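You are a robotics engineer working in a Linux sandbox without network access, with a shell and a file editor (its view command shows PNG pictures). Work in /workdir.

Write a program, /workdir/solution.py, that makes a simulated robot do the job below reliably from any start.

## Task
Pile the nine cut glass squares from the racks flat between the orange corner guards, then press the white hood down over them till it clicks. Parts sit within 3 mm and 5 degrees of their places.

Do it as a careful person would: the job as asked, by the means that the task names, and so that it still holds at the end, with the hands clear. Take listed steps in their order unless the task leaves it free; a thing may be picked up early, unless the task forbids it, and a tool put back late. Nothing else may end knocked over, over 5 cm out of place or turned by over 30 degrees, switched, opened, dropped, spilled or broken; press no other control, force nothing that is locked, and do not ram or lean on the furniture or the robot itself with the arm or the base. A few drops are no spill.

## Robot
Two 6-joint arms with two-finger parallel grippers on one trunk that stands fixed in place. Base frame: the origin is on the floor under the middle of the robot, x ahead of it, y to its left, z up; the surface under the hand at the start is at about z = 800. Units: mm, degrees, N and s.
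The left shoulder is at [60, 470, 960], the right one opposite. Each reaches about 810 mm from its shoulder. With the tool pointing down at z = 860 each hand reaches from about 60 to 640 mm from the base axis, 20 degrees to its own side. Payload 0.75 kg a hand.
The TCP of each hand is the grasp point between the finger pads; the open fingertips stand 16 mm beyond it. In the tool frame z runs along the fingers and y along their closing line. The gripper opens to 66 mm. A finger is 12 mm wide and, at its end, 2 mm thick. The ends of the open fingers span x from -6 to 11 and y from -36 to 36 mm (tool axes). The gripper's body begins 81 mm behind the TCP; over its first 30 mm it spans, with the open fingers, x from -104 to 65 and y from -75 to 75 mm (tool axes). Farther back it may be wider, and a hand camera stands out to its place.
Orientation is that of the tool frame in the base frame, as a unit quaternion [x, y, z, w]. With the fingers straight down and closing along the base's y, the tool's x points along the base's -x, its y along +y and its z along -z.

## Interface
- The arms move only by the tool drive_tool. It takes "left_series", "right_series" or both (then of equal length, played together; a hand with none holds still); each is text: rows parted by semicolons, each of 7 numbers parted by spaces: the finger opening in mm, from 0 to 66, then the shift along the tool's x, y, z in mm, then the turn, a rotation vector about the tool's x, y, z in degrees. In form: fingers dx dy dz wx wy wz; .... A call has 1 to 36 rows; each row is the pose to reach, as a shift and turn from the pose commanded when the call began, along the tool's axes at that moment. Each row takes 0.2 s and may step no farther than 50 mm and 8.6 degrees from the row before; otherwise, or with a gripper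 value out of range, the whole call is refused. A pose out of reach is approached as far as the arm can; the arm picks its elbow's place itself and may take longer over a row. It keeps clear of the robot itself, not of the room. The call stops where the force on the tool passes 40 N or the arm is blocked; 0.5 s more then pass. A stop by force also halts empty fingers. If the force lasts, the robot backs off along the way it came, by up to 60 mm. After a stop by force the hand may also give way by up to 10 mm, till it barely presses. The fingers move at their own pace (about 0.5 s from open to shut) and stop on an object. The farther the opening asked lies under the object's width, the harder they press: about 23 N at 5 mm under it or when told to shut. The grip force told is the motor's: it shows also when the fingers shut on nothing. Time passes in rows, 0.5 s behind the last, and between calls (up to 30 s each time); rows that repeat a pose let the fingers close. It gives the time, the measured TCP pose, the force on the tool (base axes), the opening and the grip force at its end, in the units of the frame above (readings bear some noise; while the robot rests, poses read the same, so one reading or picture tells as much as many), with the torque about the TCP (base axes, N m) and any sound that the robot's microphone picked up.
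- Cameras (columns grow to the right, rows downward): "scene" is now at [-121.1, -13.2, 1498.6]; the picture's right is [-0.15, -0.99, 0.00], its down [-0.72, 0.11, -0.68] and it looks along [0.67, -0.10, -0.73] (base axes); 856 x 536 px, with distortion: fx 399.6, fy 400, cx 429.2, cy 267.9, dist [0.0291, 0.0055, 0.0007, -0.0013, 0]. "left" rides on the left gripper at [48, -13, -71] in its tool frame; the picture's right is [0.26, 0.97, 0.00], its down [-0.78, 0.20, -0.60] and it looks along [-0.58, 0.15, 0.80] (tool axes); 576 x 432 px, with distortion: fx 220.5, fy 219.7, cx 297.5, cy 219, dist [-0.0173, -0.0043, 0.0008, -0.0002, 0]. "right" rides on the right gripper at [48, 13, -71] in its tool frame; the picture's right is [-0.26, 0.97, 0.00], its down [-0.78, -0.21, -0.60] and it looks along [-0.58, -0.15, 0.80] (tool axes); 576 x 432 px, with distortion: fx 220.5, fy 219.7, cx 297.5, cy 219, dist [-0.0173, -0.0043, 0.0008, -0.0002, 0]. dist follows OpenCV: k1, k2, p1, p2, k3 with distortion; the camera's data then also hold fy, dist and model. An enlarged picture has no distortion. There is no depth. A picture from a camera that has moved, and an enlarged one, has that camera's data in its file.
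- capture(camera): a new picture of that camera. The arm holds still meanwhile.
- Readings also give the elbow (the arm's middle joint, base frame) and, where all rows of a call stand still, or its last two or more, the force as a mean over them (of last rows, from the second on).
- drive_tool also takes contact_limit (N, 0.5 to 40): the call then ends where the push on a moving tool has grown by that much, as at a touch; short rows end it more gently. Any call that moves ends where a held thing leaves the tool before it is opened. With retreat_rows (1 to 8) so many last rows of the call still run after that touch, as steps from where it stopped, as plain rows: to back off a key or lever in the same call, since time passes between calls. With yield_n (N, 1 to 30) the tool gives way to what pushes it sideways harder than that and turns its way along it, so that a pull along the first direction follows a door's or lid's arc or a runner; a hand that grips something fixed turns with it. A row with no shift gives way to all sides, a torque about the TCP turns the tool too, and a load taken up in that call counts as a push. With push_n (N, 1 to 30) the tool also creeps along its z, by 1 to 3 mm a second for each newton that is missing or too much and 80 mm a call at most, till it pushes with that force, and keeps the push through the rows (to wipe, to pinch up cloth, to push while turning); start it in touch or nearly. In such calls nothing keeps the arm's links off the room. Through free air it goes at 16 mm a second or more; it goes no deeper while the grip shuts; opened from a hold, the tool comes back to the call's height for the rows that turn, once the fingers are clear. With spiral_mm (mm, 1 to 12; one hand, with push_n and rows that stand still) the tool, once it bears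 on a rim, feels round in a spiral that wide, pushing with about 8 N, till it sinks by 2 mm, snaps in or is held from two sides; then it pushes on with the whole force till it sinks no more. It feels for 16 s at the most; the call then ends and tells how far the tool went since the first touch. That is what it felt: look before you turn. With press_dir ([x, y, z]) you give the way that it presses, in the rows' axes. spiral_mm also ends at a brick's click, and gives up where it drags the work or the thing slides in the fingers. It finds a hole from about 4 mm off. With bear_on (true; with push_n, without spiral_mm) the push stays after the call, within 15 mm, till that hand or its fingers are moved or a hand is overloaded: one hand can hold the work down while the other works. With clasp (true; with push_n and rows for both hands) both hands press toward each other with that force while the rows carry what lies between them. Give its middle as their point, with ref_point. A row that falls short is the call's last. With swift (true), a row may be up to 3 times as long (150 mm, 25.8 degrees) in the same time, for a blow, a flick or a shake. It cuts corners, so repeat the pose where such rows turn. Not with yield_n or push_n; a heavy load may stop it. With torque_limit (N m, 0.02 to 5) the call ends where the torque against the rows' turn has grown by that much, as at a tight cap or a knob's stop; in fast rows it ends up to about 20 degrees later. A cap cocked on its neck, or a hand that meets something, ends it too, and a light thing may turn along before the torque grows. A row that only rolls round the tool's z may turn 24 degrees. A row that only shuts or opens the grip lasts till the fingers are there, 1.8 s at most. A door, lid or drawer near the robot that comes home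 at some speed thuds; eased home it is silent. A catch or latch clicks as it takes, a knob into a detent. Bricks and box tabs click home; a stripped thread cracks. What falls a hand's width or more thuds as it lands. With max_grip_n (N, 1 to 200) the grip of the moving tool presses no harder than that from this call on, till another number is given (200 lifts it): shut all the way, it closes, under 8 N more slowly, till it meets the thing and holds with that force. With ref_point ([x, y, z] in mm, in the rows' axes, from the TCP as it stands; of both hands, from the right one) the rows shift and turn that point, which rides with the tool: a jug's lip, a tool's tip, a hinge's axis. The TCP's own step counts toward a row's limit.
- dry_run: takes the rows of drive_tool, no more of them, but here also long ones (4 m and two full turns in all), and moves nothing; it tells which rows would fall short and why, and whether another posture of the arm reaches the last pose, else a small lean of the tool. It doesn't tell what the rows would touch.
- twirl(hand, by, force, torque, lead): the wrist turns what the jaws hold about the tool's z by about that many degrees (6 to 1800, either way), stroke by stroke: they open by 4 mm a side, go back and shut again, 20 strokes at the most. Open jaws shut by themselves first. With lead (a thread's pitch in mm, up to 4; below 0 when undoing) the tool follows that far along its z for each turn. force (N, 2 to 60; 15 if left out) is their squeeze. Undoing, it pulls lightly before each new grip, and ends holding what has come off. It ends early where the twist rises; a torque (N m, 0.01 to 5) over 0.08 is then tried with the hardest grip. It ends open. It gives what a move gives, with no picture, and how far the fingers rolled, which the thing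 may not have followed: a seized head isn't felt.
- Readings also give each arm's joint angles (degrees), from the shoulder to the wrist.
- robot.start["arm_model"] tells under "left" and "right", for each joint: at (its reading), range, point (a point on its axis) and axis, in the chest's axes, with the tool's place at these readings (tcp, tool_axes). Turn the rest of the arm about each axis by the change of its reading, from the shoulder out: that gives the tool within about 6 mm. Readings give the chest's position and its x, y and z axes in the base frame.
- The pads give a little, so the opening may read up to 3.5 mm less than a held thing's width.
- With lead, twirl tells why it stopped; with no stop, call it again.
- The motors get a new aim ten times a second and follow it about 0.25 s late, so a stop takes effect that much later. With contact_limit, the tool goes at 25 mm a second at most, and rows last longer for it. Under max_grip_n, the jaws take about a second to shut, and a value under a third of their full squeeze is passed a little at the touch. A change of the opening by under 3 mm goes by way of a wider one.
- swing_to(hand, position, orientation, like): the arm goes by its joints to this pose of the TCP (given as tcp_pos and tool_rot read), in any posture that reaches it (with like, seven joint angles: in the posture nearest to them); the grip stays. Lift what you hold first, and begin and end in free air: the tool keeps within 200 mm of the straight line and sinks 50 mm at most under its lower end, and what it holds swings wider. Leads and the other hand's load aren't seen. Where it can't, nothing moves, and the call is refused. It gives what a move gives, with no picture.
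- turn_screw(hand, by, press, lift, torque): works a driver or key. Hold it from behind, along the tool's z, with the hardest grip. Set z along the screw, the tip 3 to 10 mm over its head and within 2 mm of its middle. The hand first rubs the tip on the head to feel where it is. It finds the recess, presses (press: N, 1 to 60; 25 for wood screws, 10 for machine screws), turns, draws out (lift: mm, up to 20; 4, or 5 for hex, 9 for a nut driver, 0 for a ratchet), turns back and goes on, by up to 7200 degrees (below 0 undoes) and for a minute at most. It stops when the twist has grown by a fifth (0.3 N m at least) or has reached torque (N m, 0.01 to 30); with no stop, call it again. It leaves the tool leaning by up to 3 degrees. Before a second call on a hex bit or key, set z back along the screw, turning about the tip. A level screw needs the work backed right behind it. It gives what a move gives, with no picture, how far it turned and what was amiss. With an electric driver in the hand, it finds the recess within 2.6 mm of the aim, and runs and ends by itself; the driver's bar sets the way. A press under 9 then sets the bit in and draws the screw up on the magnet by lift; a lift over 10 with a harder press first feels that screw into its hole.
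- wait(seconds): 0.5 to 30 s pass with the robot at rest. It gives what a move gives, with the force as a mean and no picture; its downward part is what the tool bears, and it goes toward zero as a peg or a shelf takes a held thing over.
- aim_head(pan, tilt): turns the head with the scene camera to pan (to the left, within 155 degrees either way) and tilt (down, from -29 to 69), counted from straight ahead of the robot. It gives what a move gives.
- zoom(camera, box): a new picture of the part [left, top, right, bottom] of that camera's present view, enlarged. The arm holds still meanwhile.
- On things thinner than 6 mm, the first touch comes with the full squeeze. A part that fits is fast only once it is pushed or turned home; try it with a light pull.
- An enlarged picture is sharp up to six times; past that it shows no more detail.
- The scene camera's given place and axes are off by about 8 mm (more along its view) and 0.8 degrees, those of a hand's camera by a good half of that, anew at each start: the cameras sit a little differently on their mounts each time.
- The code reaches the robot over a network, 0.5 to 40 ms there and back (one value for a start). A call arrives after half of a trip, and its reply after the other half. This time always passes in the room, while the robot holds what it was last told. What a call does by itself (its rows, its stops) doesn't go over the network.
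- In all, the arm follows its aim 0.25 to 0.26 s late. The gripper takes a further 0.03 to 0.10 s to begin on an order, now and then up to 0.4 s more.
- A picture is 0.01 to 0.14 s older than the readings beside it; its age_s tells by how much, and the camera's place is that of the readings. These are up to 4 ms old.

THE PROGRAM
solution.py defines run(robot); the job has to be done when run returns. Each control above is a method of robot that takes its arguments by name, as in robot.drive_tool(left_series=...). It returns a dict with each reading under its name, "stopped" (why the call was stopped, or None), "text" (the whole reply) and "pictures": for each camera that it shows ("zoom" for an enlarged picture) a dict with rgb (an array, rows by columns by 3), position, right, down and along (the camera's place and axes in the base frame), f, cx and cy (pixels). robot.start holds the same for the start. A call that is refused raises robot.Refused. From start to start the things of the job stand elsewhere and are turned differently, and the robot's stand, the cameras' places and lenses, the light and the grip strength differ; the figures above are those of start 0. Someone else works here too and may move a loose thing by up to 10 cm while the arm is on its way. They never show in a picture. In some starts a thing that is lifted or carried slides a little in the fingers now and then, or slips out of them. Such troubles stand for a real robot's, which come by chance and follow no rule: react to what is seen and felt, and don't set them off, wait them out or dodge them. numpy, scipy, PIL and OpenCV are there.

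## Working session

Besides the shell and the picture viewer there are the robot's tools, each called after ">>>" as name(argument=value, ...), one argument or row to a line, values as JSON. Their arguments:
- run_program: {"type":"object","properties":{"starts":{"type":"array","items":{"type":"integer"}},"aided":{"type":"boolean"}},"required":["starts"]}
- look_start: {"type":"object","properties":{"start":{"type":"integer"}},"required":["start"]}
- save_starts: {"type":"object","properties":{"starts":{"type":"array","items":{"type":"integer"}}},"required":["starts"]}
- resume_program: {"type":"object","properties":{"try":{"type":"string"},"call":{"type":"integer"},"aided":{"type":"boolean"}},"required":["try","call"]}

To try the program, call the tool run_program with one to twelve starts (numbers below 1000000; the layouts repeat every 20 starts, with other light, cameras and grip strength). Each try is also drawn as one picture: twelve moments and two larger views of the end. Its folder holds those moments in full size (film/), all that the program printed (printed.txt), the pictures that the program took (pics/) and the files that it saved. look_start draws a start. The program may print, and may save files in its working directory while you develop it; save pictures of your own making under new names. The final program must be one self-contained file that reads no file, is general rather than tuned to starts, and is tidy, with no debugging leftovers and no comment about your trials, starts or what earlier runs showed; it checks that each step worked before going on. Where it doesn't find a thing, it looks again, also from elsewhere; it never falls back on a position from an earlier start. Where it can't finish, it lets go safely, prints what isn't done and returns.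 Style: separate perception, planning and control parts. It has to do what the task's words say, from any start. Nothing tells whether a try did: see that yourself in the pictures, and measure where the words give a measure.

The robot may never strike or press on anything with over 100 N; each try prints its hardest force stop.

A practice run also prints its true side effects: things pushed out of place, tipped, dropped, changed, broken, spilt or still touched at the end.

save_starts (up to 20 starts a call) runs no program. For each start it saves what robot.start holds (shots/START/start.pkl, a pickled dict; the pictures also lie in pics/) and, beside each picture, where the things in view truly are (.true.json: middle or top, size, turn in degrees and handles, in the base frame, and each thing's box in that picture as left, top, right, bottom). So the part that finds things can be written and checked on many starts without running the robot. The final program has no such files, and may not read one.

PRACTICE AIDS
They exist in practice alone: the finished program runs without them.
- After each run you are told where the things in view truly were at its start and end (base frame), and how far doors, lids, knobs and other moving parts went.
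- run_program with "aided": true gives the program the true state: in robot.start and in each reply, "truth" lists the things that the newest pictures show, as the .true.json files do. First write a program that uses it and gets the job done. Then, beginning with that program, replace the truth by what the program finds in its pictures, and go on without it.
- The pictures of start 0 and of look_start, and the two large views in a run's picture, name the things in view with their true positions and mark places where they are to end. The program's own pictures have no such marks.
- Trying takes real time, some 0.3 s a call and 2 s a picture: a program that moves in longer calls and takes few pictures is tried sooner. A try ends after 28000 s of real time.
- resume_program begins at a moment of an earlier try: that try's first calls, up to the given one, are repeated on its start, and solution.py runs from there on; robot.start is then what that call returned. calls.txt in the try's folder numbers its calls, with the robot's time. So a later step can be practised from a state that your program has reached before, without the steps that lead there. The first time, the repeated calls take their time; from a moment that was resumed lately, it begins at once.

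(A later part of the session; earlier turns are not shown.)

```bash
cd /workdir && ls && wc -l src/*.py && cat build.sh && cat dev/plain.py dev/wrap.py dev/show.sh
```

```text
__pycache__
build.sh
crop.py
dev
fit0.py
mont.py
pics
runs
shots
sol.py
solution.py
src
start0
tab.py
  210 src/a_geometry.py
  506 src/b_perception.py
  272 src/c_planning.py
  557 src/d_control.py
 1545 total
#!/bin/bash
cd /workdir/src
python3 - <<'P'
import glob
open('/workdir/sol.py','w').write('\n\n\n'.join(open(f).read().strip('\n') for f in sorted(glob.glob('[a-z]_*.py')))+'\n')
P
import sys; sys.path.insert(0,'/workdir/dev')
from wrap import *
def run(robot): go(robot)
import sys,time,pickle,traceback,functools,io; sys.path.insert(0,'/workdir'); sys.path.insert(0,'/workdir/dev')
import sol
from sol import *
from util import over
LOG=open('log.txt','w'); N=[0]; FITS=[]
def log(*a): print(*a,file=LOG,flush=True)
def v(x,d=1): return '['+' '.join('%.*f'%(d,a) for a in x)+']'
def wrapped(owner,name,after,before=None):
    f=getattr(owner,name)
    @functools.wraps(f)
    def g(*a,**k):
        c=before(*a,**k) if before else None
        r=f(*a,**k); after(r,c,*a,**k); return r
    setattr(owner,name,g)
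class Spy:
    def __init__(s,r): s._r=r; s.start=r.start; s.Refused=r.Refused; s.n=0; s.truth=r.start.get('truth'); s.time=0
    def __getattr__(s,name):
        f=getattr(s._r,name)
        def g(**k):
            s.n+=1; N[0]=s.n; r=f(**k); s.time=r.get('time',s.time)
            if r.get('truth') and r.get('pictures'): s.truth=r['truth']
            if r.get('stopped'): log(s.n,name,'STOP',r['stopped'])
            for key in r:
                if 'hear' in key: log(s.n,name,key,r[key])
            return r
        return g
def kind(m): return {'finger':m.parts[0].cue==ANY and len(m.parts)==2,'hood':m.parts[0].cue!=GREEN and m.parts[0].solid.corners[:,0].max()>62,'base':m.parts[0].cue==ORANGE,'pane':m.parts[-1].cue==ANY,'pile':len(m.opaque)==8,'rack':True}
def after_best(fit,t,S,*a):
    if sys._getframe(3).f_code.co_name=='scan': return
    name=[k for k,x in kind(S.model).items() if x][0]
    log(N[0],name,v(fit.step),'sup %.2f/%d'%(fit.support,fit.sought.sum()),'z2 %.0f'%S.surprise(fit.step),'prior',v(np.sqrt(np.diag(S.doubt))),'%.1fs'%(time.time()-t))
    cv2.imwrite('o%03d_%s.jpg'%(N[0],name),over(S.picture,S.model,fit.pose))
    FITS.append(dict(n=N[0],name=name,given=S.picture.pose,f=S.picture.focal[0],pose=fit.pose,expected=S.placed(np.zeros(6)),doubt=S.doubt,clear=np.packbits(S.picture.clear),piled=JOB[0].room.piled,support=fit.support))
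wrapped(Search,'best',after_best,lambda *a,**k:time.time())
wrapped(Job,'choose_pane',lambda r,t,*a,**k:log(N[0],'PICK',JOB[0].room.piled,r[0],tuple(r[1]),'%.1fs'%(time.time()-t)),lambda *a,**k:time.time())
wrapped(sol,'plan_lay',lambda r,t,*a,**k:log(N[0],'LAY',r))
wrapped(sol,'plan_hood',lambda r,t,*a,**k:log(N[0],'COVER',r))
def said(*a): log(N[0],'SAID',*a); print(N[0],*a)
sol.print=said
def after_load(r,old,job,*a):
    arm=job.arm; log(N[0],'held change',v(to_step(inverse(old)@arm.load.held)),'in base',v(apply(inverse(job.room.base@turn('z',(job.cover or job.lay).side))@arm.pose@arm.load.held,[(-54.5,0,109),(54.5,0,109)] if not job.cover else [(0,0,0)]).ravel()))
wrapped(Job,'reseat_pane',lambda *a:0,lambda *a:said('reseating'))
wrapped(Job,'take_stock',lambda r,c,job:log(N[0],'stock',job.room.piled,job.room.slots))
wrapped(Job,'check_load',after_load,lambda job,*a:job.arm.load.held)
wrapped(Arm,'settle',lambda r,n,arm,goal,points,tol,*a,**k:log(N[0],'settle',N[0]-n,'moves, miss %.1f'%r),lambda *a,**k:N[0])
wrapped(Arm,'through',lambda r,n,arm,tools,speed,free=True:free or log(N[0],'contact move, off',v(arm.pose[:3,3]-tools[-1][:3,3]),'%.1f deg'%gap(arm.pose,tools[-1])[1]))
wrapped(Arm,'grip',lambda r,n,arm,o:log(N[0],'grip',o,arm.opening))
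MOVES=[]
def after_push(r,c,arm,rows,free):
    MOVES.append(dict(n=N[0],hand=arm.hand,start=c[0],lags=c[1],goal=rows[-1],end=arm.joints,offsets=arm.offsets.copy(),free=free,load=JOB[0].room.hood_is if arm.load else None,rows=rows,force=arm.reply[arm.hand+'_contact_force']))
wrapped(Arm,'push_through',after_push,lambda arm,*a:(arm.joints,arm.lags.copy()))
JOB=[None]; _init=Job.__init__
def init(s,robot): JOB[0]=s; _init(s,robot)
Job.__init__=init
class Saver(pickle.Pickler):
    def persistent_id(s,o):
        if isinstance(o,Spy): return 'robot'
        if isinstance(o,np.ndarray) and o.size>1e5: return 'big'
def snapshot(job,*a):
    with open('state_%03d_%s.pkl'%(N[0],job.step.__name__),'wb') as f: Saver(f).dump(job)
for name in ('take_pane','lay_pane','check_pile','take_hood','set_hood','press_hood','check_hood'): wrapped(Job,name,lambda *a,**k:None,snapshot)
def restore(robot,run,n):
    import glob
    u=pickle.Unpickler(open(glob.glob('/workdir/runs/%s/state_%03d_*'%(run,n))[0],'rb')); u.persistent_load=lambda k:robot if k=='robot' else None
    JOB[0]=u.load(); robot.n=N[0]=n; return JOB[0]
def go(robot,fn=None):
    try: (fn or sol.run)(Spy(robot))
    except Exception as e: log(traceback.format_exc()[-900:]); print('crashed',repr(e))
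    for k in JOB[0].belief.groups: log(k,v(JOB[0].belief[k]))
    pickle.dump(FITS,open('fits.pkl','wb')); pickle.dump(MOVES,open('moves.pkl','wb'))
#!/bin/bash
# show.sh run from to
awk -v a=$2 -v b=$3 '$1+0>=a && $1+0<=b && $1 ~ /^[0-9]+$/' /workdir/runs/$1/log.txt | grep -v -e ' grip 24' -e ' grip 66' | sed -e 's/prior.*//' -e 's/contact move, //' -e 's/held change/held/' | cut -c1-125
```

```bash
cd /workdir && cat src/a_geometry.py src/c_planning.py
```

```text
"""Pile nine glass squares between the corner guards and press the hood over them.

The file has four parts: shapes and dimensions, perception, planning, control.
Lengths are in mm and angles in degrees; a pose is a 4 x 4 matrix.
"""
import itertools
from collections import namedtuple

import cv2
import numpy as np
from scipy.spatial import ConvexHull
from scipy.spatial.transform import Rotation

# =============================================================================
# Shapes and dimensions
# =============================================================================

UP = np.array([0.0, 0.0, 1.0])


def pose(rotation=None, position=(0, 0, 0)):
    matrix = np.eye(4)
    if rotation is not None:
        matrix[:3, :3] = rotation
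    matrix[:3, 3] = position
    return matrix


def shift(x=0.0, y=0.0, z=0.0):
    return pose(position=(x, y, z))


def turn(axis, angle):
    """The pose (or poses) that turn by an angle about the axis 'x', 'y' or 'z'."""
    i, j = {"x": (1, 2), "y": (2, 0), "z": (0, 1)}[axis]
    c, s = np.cos(np.radians(angle)), np.sin(np.radians(angle))
    matrix = np.tile(np.eye(4), (*np.shape(angle), 1, 1))
    matrix[..., i, i], matrix[..., i, j], matrix[..., j, i], matrix[..., j, j] = c, -s, s, c
    return matrix


def inverse(matrix):
    rotation = matrix[:3, :3].T
    return pose(rotation, -rotation @ matrix[:3, 3])


def apply(matrix, points):
    return np.asarray(points, float) @ matrix[:3, :3].T + matrix[:3, 3]


def to_step(matrix):
    """A pose as six numbers: the shift and the rotation vector."""
    return np.r_[matrix[:3, 3], Rotation.from_matrix(matrix[:3, :3]).as_rotvec(degrees=True)]


def from_step(step):
    step = np.asarray(step, float)
    return pose(Rotation.from_rotvec(step[3:], degrees=True).as_matrix(), step[:3])


def gap(a, b):
    """Distance and angle between two poses."""
    step = to_step(inverse(a) @ b)
    return np.linalg.norm(step[:3]), np.linalg.norm(step[3:])


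def tool_reading(reply, hand):
    return pose(Rotation.from_quat(reply[hand + "_tool_rot"]).as_matrix(), reply[hand + "_tcp_pos"])


def heading(matrix):
    return np.degrees(np.arctan2(matrix[1, 0], matrix[0, 0]))


def unit(vectors):
    return vectors / (np.linalg.norm(vectors, axis=-1, keepdims=True) + 1e-12)


def line(start, end, count=12):
    """Poses on the straight way from one pose to another, without the first."""
    spin = Rotation.from_matrix(start[:3, :3].T @ end[:3, :3]).as_rotvec()
    return np.array([pose(start[:3, :3] @ Rotation.from_rotvec(share * spin).as_matrix(),
                          start[:3, 3] + share * (end[:3, 3] - start[:3, 3]))
                     for share in np.arange(1, count + 1) / count])


class Solid:
    """A convex body, given by its corners."""

    def __init__(self, corners):
        self.corners = np.asarray(corners, float)
        hull = ConvexHull(self.corners)
        self.planes = hull.equations
        edges = [(*np.delete(hull.simplices[face], k), face, other)
                 for face, others in enumerate(hull.neighbors) for k, other in enumerate(others)
                 if face < other and self.planes[face, :3] @ self.planes[other, :3] < 0.999]
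        self.edges = np.array(edges)

    def moved(self, placed):
        return Solid(apply(placed, self.corners))

    def seen_edges(self, eye, creases):
        """The end points of the outline as seen from the eye, with the creases within it if asked."""
        front = self.planes[:, :3] @ eye + self.planes[:, 3] > 0
        a, b = front[self.edges[:, 2]], front[self.edges[:, 3]]
        return self.corners[self.edges[(a | b) if creases else (a != b), :2]]

    def along_edges(self, spacing):
        """The corners, and points between them on every edge."""
        ends = self.corners[self.edges[:, :2]]
        return np.vstack([self.corners] + [np.linspace(a, b, int(np.linalg.norm(b - a) / spacing) + 2)[1:-1]
                                           for a, b in ends])

    def meets(self, eye, points, reach):
        """Whether the rays from the eye meet the body within reach times their way to the points."""
        rate = (points - eye) @ self.planes[:, :3].T
        cross = -(self.planes[:, :3] @ eye + self.planes[:, 3]) / np.where(rate == 0, 1e-9, rate)
        enter = np.where(rate < 0, cross, 0).max(axis=1)
        leave = np.where(rate >= 0, cross, reach).min(axis=1)
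        return enter < np.minimum(leave, reach)


def box(x, y, z):
    return Solid(list(itertools.product(x, y, z)))


def both(half):
    return -half, half


BOARD_Z = 809.0

# A pane's frame: origin in the middle of its upper edge face, x along that edge, z down the pane.
PANE_SIDE, PANE_THICK, PANE_COUNT = 109.0, 5.0, 9
ARRIS = 0.75                                        # the bevel round its green edge faces
FLAT = pose([[0, 0, 1], [1, 0, 0], [0, 1, 0]])      # a pane on its back, its upper edge toward -x

# The board's frame: origin in the middle of its top, x away from the robot, z up.
PANE_TOP, RACK_TOP = 117.0, 28.0
RACKS = {"left": [(x, 200.0) for x in (-90.0, -54.0, -18.0, 18.0, 54.0, 90.0)],
         "right": [(x, -200.0) for x in (-116.0, -80.0, -44.0)]}

# The base's frame: origin in the middle of its underside, z up.
PLINTH_HALF, PLINTH_TOP = 71.0, 32.0
GUARD_FOOT, GUARD_TOP = 42.5, 98.0
GUARD_INNER, GUARD_OUTER, GUARD_END = 56.0, 60.0, 41.3
PAD_TOP = 45.0

# The hood's frame: origin in the middle of its rim, z up.
HOOD_HALF, HOOD_TOP, KNOB_TOP, KNOB_RADIUS = 63.5, 69.5, 91.5, 15.0
STRIPE = (22.0, 34.0)

# The tool's frame: origin at the TCP, z along the fingers, y along their closing line.
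FINGER_TIP, FINGER_MIDDLE, WIDE_OPEN = 16.0, 2.0, 66.0
# Sections through a finger: z, the span in x, and the span outward from half the opening.
FINGER_WEDGE = ((FINGER_TIP, (-2.0, 7.9), (0.0, 1.4)), (-30.0, (-17.3, 17.3), (3.9, 20.6)))
FINGER_ROOT = ((-30.0, (-17.3, 19.0), (3.9, 21.0)), (-42.0, (-21.0, 27.0), (5.0, 25.0)),
               (-55.0, (-24.0, 29.0), (6.0, 27.0)), (-81.0, (-20.0, 22.0), (6.0, 28.0)))

GRIPPER_BODY = (((-22, 36), both(75), (-111, -81)), ((-104, -22), both(25), (-125, -81)),
                ((32, 65), both(30), (-100, -71)))


class Kinematics:
    """One arm's six joints: waist, shoulder, elbow, forearm roll, wrist pitch and wrist roll."""

    MOVING = [0, 1, 3, 4, 5, 6]

    def __init__(self, start, hand):
        model = start["arm_model"][hand]
        shoulder, elbow, wrist = np.array(model["point"], float)[[1, 3, 5]]
        self.root = pose(np.transpose(start["chest axes"]), start["chest position"]) @ shift(*shoulder)
        self.sense = model["axis"][0][2]
        self.upper, self.fore = np.linalg.norm(elbow - shoulder), np.linalg.norm(wrist - elbow)
        self.hand = np.linalg.norm(model["tcp"] - wrist)
        self.crook = np.degrees(np.arccos((elbow - shoulder)[2] / self.upper)) - model["at"][1]
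        self.limits = np.array(model["range"], float)[self.MOVING]

    def links(self, joints):
        """The poses of the forearm (at the wrist) and of the tool."""
        q = np.moveaxis(np.asarray(joints, float), -1, 0)
        forearm = (self.root @ turn("z", self.sense * q[0]) @ turn("y", q[1] + self.crook) @ shift(z=self.upper)
                   @ turn("y", q[2] - self.crook) @ shift(z=self.fore) @ turn("z", self.sense * q[3]))
        return forearm, forearm @ turn("y", q[4]) @ turn("z", self.sense * q[5]) @ shift(z=self.hand)

    def tool(self, joints):
        return self.links(joints)[1]

    def solve(self, tools):
        """The joints for these poses, with the elbow up and the wrist unflipped; NaN beyond reach."""
        local = inverse(self.root) @ np.asarray(tools) @ shift(z=-self.hand)
        x, y, z = np.moveaxis(local[..., :3, 3], -1, 0)
        far = np.sqrt(x * x + y * y + z * z)
        with np.errstate(invalid="ignore"):
            lift = np.degrees(np.arccos((self.upper ** 2 + far ** 2 - self.fore ** 2) / (2 * self.upper * far)))
            bend = np.degrees(np.arccos((far ** 2 - self.upper ** 2 - self.fore ** 2) / (2 * self.upper * self.fore)))
        waist, lean = np.degrees(np.arctan2(y, x)), np.degrees(np.arctan2(np.hypot(x, y), z)) - lift
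        wrist = turn("y", -lean - bend) @ turn("z", -waist) @ local
        roll, pitch, spin = np.degrees([np.arctan2(wrist[..., 1, 2], wrist[..., 0, 2]),
                                        np.arccos(np.clip(wrist[..., 2, 2], -1, 1)),
                                        np.arctan2(wrist[..., 2, 1], -wrist[..., 2, 0])])
        return np.stack([self.sense * waist, lean - self.crook, bend + self.crook,
                         self.sense * roll, pitch, self.sense * spin], axis=-1)

    def slack(self, joints):
        """How far these postures keep from the joints' limits, full stretch and a straight wrist."""
        joints = np.asarray(joints)
        to_limits = np.minimum(joints - self.limits[:, 0], self.limits[:, 1] - joints).min(axis=-1)
        slack = np.minimum(to_limits, np.minimum(0.5 * (joints[..., 2] - self.crook - 10), joints[..., 4] - 12))
        return np.nan_to_num(slack, nan=-99.0)
# =============================================================================
# Planning
# =============================================================================

def gripper_points(opening):
    solids = [solid for side in (-1, 1) for solid in finger_bodies(side, opening)]
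    return np.vstack([solid.along_edges(25) for solid in solids + [box(*spans) for spans in GRIPPER_BODY]])


def carrying(solid, held, opening):
    """Points on the gripper and on what it holds, in the tool's frame."""
    return np.vstack([gripper_points(opening), apply(held, solid.along_edges(25))])


class Room:
    """Where the things are believed to stand, and how far the job has got."""

    def __init__(self, belief):
        self.belief = belief
        self.racked = {rack: list(slots) for rack, slots in RACKS.items()}
        self.piled = 0
        self.hood_is = "aside"      # then "carried", then "on"
        self.failed = []            # plans that went wrong

    board = property(lambda self: self.belief.place("board"))
    base = property(lambda self: self.belief.place("base"))
    hood = property(lambda self: self.base @ shift(z=PLINTH_TOP) if self.hood_is == "on" else self.belief.place("hood"))

    slots = property(lambda self: [slot for rack in self.racked.values() for slot in rack])

    def dislike(self, plan):
        return 12 * self.failed.count(plan)

    def obstacles(self):
        """Boxes by name, each as a pose and its spans."""
        found = {"table": (np.eye(4), both(2000), both(2000), (0, BOARD_Z)),
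                 "stock": (self.board, (172, 400), (150, 400), (0, 172)),
                 "leaflet": (self.board @ shift(178) @ turn("y", 22), (0, 200), (-320, 220), (0, 290)),
                 "plinth": (self.base, both(PLINTH_HALF), both(PLINTH_HALF), (0, pile_top(self.piled)))}
        for angle in (0, 90, 180, 270):
            found["guard", angle] = (self.base @ turn("z", angle), (GUARD_END, GUARD_OUTER),
                                     (GUARD_END, GUARD_OUTER), (0, GUARD_TOP))
        if self.hood_is != "carried":
            found["hood"] = (self.hood, both(HOOD_HALF), both(HOOD_HALF), (0, HOOD_TOP))
            found["knob"] = (self.hood, both(KNOB_RADIUS), both(KNOB_RADIUS), (0, KNOB_TOP))
        for rack, slots in RACKS.items():
            (first, y), (last, _) = slots[0], slots[-1]
            found["rack", rack] = (self.board, (first - 25, last + 25), (y - 60, y + 60), (0, RACK_TOP))
            for x, y in self.racked[rack]:
                found["pane", (x, y)] = (self.board @ shift(x, y), both(PANE_THICK / 2), both(PANE_SIDE / 2), (0, PANE_TOP))
        return found

    def clearance(self, kinematics, joints, points, skip=()):
        """The least gap of the arm, and of these points on its tool, to the things not skipped."""
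        forearm, tool = kinematics.links(joints)
        place = lambda poses, local: local @ np.swapaxes(poses[..., :3, :3], -1, -2) + poses[..., None, :3, 3]
        balls = [place(tool, np.outer((-135, -170), UP)), place(forearm, np.outer(-np.arange(0, 301, 50), UP))]
        centres = np.concatenate([place(tool, points), *balls], axis=-2)
        radii = np.r_[np.zeros(len(points)), np.full(centres.shape[-2] - len(points), 45.0)]
        least = np.inf
        for name, (placed, *spans) in self.obstacles().items():
            if name in skip or name[0] in skip:
                continue
            low, high = np.transpose(spans)
            beyond = np.abs(apply(inverse(placed), centres) - (low + high) / 2) - (high - low) / 2
            gaps = np.linalg.norm(np.maximum(beyond, 0), axis=-1) + np.minimum(beyond.max(axis=-1), 0)
            least = np.minimum(least, (gaps - radii).min(axis=-1))
        return least


def plan_route(room, kinematics, start, goal, points, margin=25.0):
    """Postures from one to another through free air: directly, or by way of a third. None if there is no way."""
    needed = min(margin, room.clearance(kinematics, np.array([start, goal]), points).min() - 2)
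    random = np.random.default_rng(0)
    share = np.linspace(0, 1, 25)[:, None]
    for spread in np.r_[0, np.linspace(3, 40, 200)]:
        bulge = spread * random.normal(size=6) * (0.5, 1, 1, 1, 1, 0.5)
        route = start + share * (goal - start) + 4 * share * (1 - share) * bulge
        if (kinematics.slack(route).min() >= min(3, kinematics.slack(route[[0, -1]]).min())
                and room.clearance(kinematics, route, points).min() >= needed):
            return route
    return None


def pane_leaning(tilt, height, gap=0.0):
    """A pane in the base's frame that leans back from the guards at +x, its lowest edge at this height."""
    ahead = GUARD_INNER - PANE_THICK * np.sin(np.radians(tilt)) - gap
    return shift(ahead, 0, height) @ turn("y", tilt) @ FLAT @ shift(0, PANE_THICK / 2, -PANE_SIDE)


def grip_depth(held):
    """How far the fingertips reach down a pane that has this pose in the tool's frame."""
    return apply(inverse(held), [(x, 0, FINGER_TIP) for x in FINGER_WEDGE[0][1]])[:, 2].max()


class Pick(namedtuple("Pick", "slot flip lean drift")):
    """A pinch on a pane's upper edge. The tool leans in the pane's plane, and drifts to the robot as it lifts."""

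    OPENING, DEPTH = 24.0, 20.0

    @property
    def held(self):
        """The pane in the tool's frame."""
        leaning = turn("y", -self.lean)
        return leaning @ shift(z=grip_depth(leaning) - self.DEPTH)

    def way(self, board):
        """The pane's poses from its slot to above the rack."""
        return np.array([board @ shift(-self.drift * share, 0, height) @ pane_in_slot(self.slot) @ turn("z", self.flip)
                         for share, height in ((0, 0), (0, 40), (0.5, 95), (1, 150))])

    def tool(self, board, back=0.0):
        return self.way(board)[0] @ inverse(self.held) @ shift(z=-back)

    def key_poses(self, board):
        return np.array([self.tool(board, 110), self.tool(board, 50), *self.way(board) @ inverse(self.held)])


class Lay(namedtuple("Lay", "side flip tilt")):
    """A pane is stood against the two far guards, let go, and eased down on the lower finger.

    The poses are the tool's, for a base at this pose and a pane that lies at held in the tool's frame.
    """

    ABOVE, ENTRY = 140.0, GUARD_TOP + 8      # heights of the pane's lowest edge on the way in
    GAP = 7.0                                # it keeps off the far guards as it goes down, or it would wedge
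    SLIDE = 5.0                              # its upper edge slides this far down the finger as the jaws open

    def around(self, base, held, pane):
        return base @ turn("z", self.side) @ pane @ turn("z", self.flip) @ inverse(held)

    def holding(self, base, held, height, gap):
        return self.around(base, held, pane_leaning(self.tilt, height, gap))

    def viewing(self, base, held, camera):
        """A pose from which the camera at this place on the tool sees all four guards beside the pane."""
        below = -1 if self.flip == 0 else 1
        spot = (-10, 80 * below, 190) if below * camera[1] > 0 else (12, 108 * below, 190)
        tool = self.holding(base, held, 0, 0)
        tool = shift(*(apply(base, (0, 0, 70)) - apply(tool, spot))) @ tool
        lowest = apply(inverse(base) @ tool @ held, (0, 0, PANE_SIDE))[2]
        return shift(z=shortfall(lowest, self.ABOVE + 10)) @ tool

    def reaching(self, base, held, places):
        """With the jaws wide open: the lower fingertip at these places, each given ahead of the middle and up."""
        to_pane = turn("y", self.tilt) @ FLAT @ shift(0, WIDE_OPEN / 2, -grip_depth(held))
        return np.array([self.around(base, held, shift(x, 0, z) @ to_pane) for x, z in places])

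    def lowering(self, base, held, floor):
        """Down along the arc of the pane's near edge, till the fingertip is on the floor."""
        tilt = np.radians(self.tilt)
        to_tip = max(grip_depth(held) - self.SLIDE, 4) * np.array([np.cos(tilt), -np.sin(tilt)])
        angles = np.linspace(tilt - np.arcsin((WIDE_OPEN - PANE_THICK) / 2 / PANE_SIDE), np.arcsin(-to_tip[1] / PANE_SIDE), 12)
        edges = [apply(pane_leaning(angle, floor, 2), (0, -PANE_THICK / 2, 0))[::2] for angle in np.degrees(angles)]
        return self.reaching(base, held, edges + to_tip)

    def leaving(self, base, held, floor):
        """Out from under the pane, and up. By a high pile the finger dips too, so that no pane can ride out on it."""
        out, low = (-82, GUARD_TOP - 23) if floor > GUARD_TOP - 20 else (-64, floor)
        return self.reaching(base, held, [(-GUARD_INNER - 1, floor), (-64, low), (out, low), (out, low + 90)])

    def reseating(self, base, held, floor):
        """Under the edge of a pane that lies on the near guards, forward with it, and down."""
        under, ahead = GUARD_TOP - 5, -52 + 5 / np.tan(np.radians(self.tilt))
        return self.reaching(base, held, [(-82, under + 60), (-82, under), (ahead, under), (ahead, floor)])

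    def key_poses(self, base, held, floor, camera):
        shut = [self.holding(base, held, height, gap) for height, gap in ((self.ABOVE, self.GAP), (self.ENTRY, self.GAP), (floor, 0))]
        return np.array([self.viewing(base, held, camera), *shut, *self.lowering(base, held, floor)[[5, -1]],
                         *self.leaving(base, held, floor)[2:]])


def shortfall(value, wanted):
    return max(wanted - value, 0.0)


def rate_picks(room, kinematics, slot):
    """The feasible pinches on a pane, each with its cost and its last posture."""
    fingers = gripper_points(Pick.OPENING)
    for flip, lean, drift in itertools.product((0, 180), (0, -15, 15, -30, 30, -45, 45), (0, 70)):
        pick = Pick(slot, flip, lean, drift)
        joints = kinematics.solve(pick.key_poses(room.board))
        slack = kinematics.slack(joints).min()
        if slack < 2 or np.abs(np.diff(joints, axis=0)).max() > 60:
            continue
        skip = [("pane", slot)]
        clearance = min(room.clearance(kinematics, joints[:3], fingers, skip).min(),
                        room.clearance(kinematics, joints[3:], carrying(pane_body(), pick.held, PANE_THICK), skip).min())
        if clearance > 6:
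            cost = 2 * shortfall(slack, 16) + abs(lean) / 3 + drift / 35 + shortfall(clearance, 10)
            yield cost + room.dislike(pick), pick, joints[-1]


def rate_lays(room, kinematics, held, camera):
    """The feasible ways to lay a pane that is held so, each with its cost and its first posture."""
    shut, wide = carrying(pane_body(), held, PANE_THICK), gripper_points(WIDE_OPEN)
    for side, flip, tilt in itertools.product((0, 90, 180, 270), (0, 180), (26, 32, 38, 45, 52, 60, 66, 72)):
        lay = Lay(side, flip, tilt)
        joints = kinematics.solve(lay.key_poses(room.base, held, pile_top(room.piled), camera))
        slack = kinematics.slack(joints).min()
        if slack < 2 or np.abs(np.diff(joints, axis=0)).max() > 60:
            continue
        clearance = min(room.clearance(kinematics, joints[:4], shut, ("plinth", "guard")).min(),
                        room.clearance(kinematics, joints[3:], wide, ("plinth",)).min())
        if clearance > 6:
            cost = 2 * shortfall(slack, 16) + abs(tilt - 60) / 3 + 1.5 * shortfall(clearance, 18)
            yield cost + room.dislike(lay), lay, joints[0]


def plan_lay(room, kinematics, camera, held, joints):
    """The best way to lay a pane that is held so, from this posture; None if there is none."""
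    plans = [(cost + np.abs(above - joints).max() / 40, lay) for cost, lay, above in rate_lays(room, kinematics, held, camera)]
    return min(plans)[1] if plans else None


def plan_pane(room, kinematics, camera, slot):
    """The best pick and lay of one pane by one arm, with their cost; None if there is none."""
    lays, plans = {}, []
    for cost, pick, lifted in rate_picks(room, kinematics, slot):
        if pick.lean not in lays:
            lays[pick.lean] = list(rate_lays(room, kinematics, pick.held, camera))
        plans += [(cost + more + np.abs(above - lifted).max() / 40, pick, lay) for more, lay, above in lays[pick.lean]]
    return min(plans, default=None)


class Cover(namedtuple("Cover", "yaw tilt side")):
    """A grip on the hood's knob, and the turn with which the hood goes on the base."""

    ABOVE, ENTRY = GUARD_TOP + 30, GUARD_TOP + 8      # heights of the rim on the way in

    @property
    def held(self):
        """The hood in the tool's frame; the fingertips keep just above its top."""
        tips = FINGER_TIP * np.cos(np.radians(self.tilt)) + 8 * abs(np.sin(np.radians(self.tilt)))
        return shift(FINGER_MIDDLE) @ turn("y", 180 - self.tilt) @ turn("z", -self.yaw) @ shift(z=-HOOD_TOP - 3 - tips)

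    def tool(self, hood, up=0.0, back=0.0):
        return hood @ shift(z=up) @ inverse(self.held) @ shift(z=-back)

    def holding(self, base, held, height):
        return base @ turn("z", self.side) @ shift(z=height) @ inverse(held)

    def viewing(self, placed):
        """A pose from which the camera sees all of the hood or the base, clear of the fingers."""
        return self.tool(placed, 20, 70)

    def taking(self, hood):
        return np.array([self.viewing(hood), self.tool(hood, 15, 25), self.tool(hood), self.tool(hood, self.ABOVE)])

    def setting(self, base):
        hood = base @ turn("z", self.side)
        return np.array([self.viewing(hood @ shift(z=20)), self.tool(hood, self.ABOVE), self.tool(hood, PLINTH_TOP),
                         self.tool(hood, PLINTH_TOP - 30)])


def plan_hood(room, kinematics):
    """The best way for one arm to put the hood on, with its cost; None if there is none."""
    tilts = (0, -15, 15, -30, 30, -40, 40, -50, 50, -60, 60)
    covers = [Cover(*choice) for choice in itertools.product(range(0, 360, 15), tilts, (0, 90, 180, 270))]
    hood, base = room.hood, room.base
    joints = kinematics.solve([np.vstack([cover.taking(hood), cover.setting(base)]) for cover in covers])
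    slack = kinematics.slack(joints).min(axis=1)
    turns = np.abs(np.diff(joints, axis=1)).max(axis=(1, 2))
    plans, gripper = [], gripper_points(WIDE_OPEN)
    for k in np.flatnonzero((slack > 2) & (turns < 120)):
        cost = 2 * shortfall(slack[k], 16) + abs(covers[k].tilt) / 2 + turns[k] / 40 + room.dislike(covers[k])
        if not plans or cost < min(plans)[0]:
            clearance = min(room.clearance(kinematics, joints[k, :-1], gripper, ("hood", "knob")).min(),
                            room.clearance(kinematics, joints[k, 2], gripper[gripper[:, 2] < -60]))
            if clearance > 6:
                plans.append((cost + shortfall(clearance, 18), covers[k]))
    return min(plans, default=None)
```

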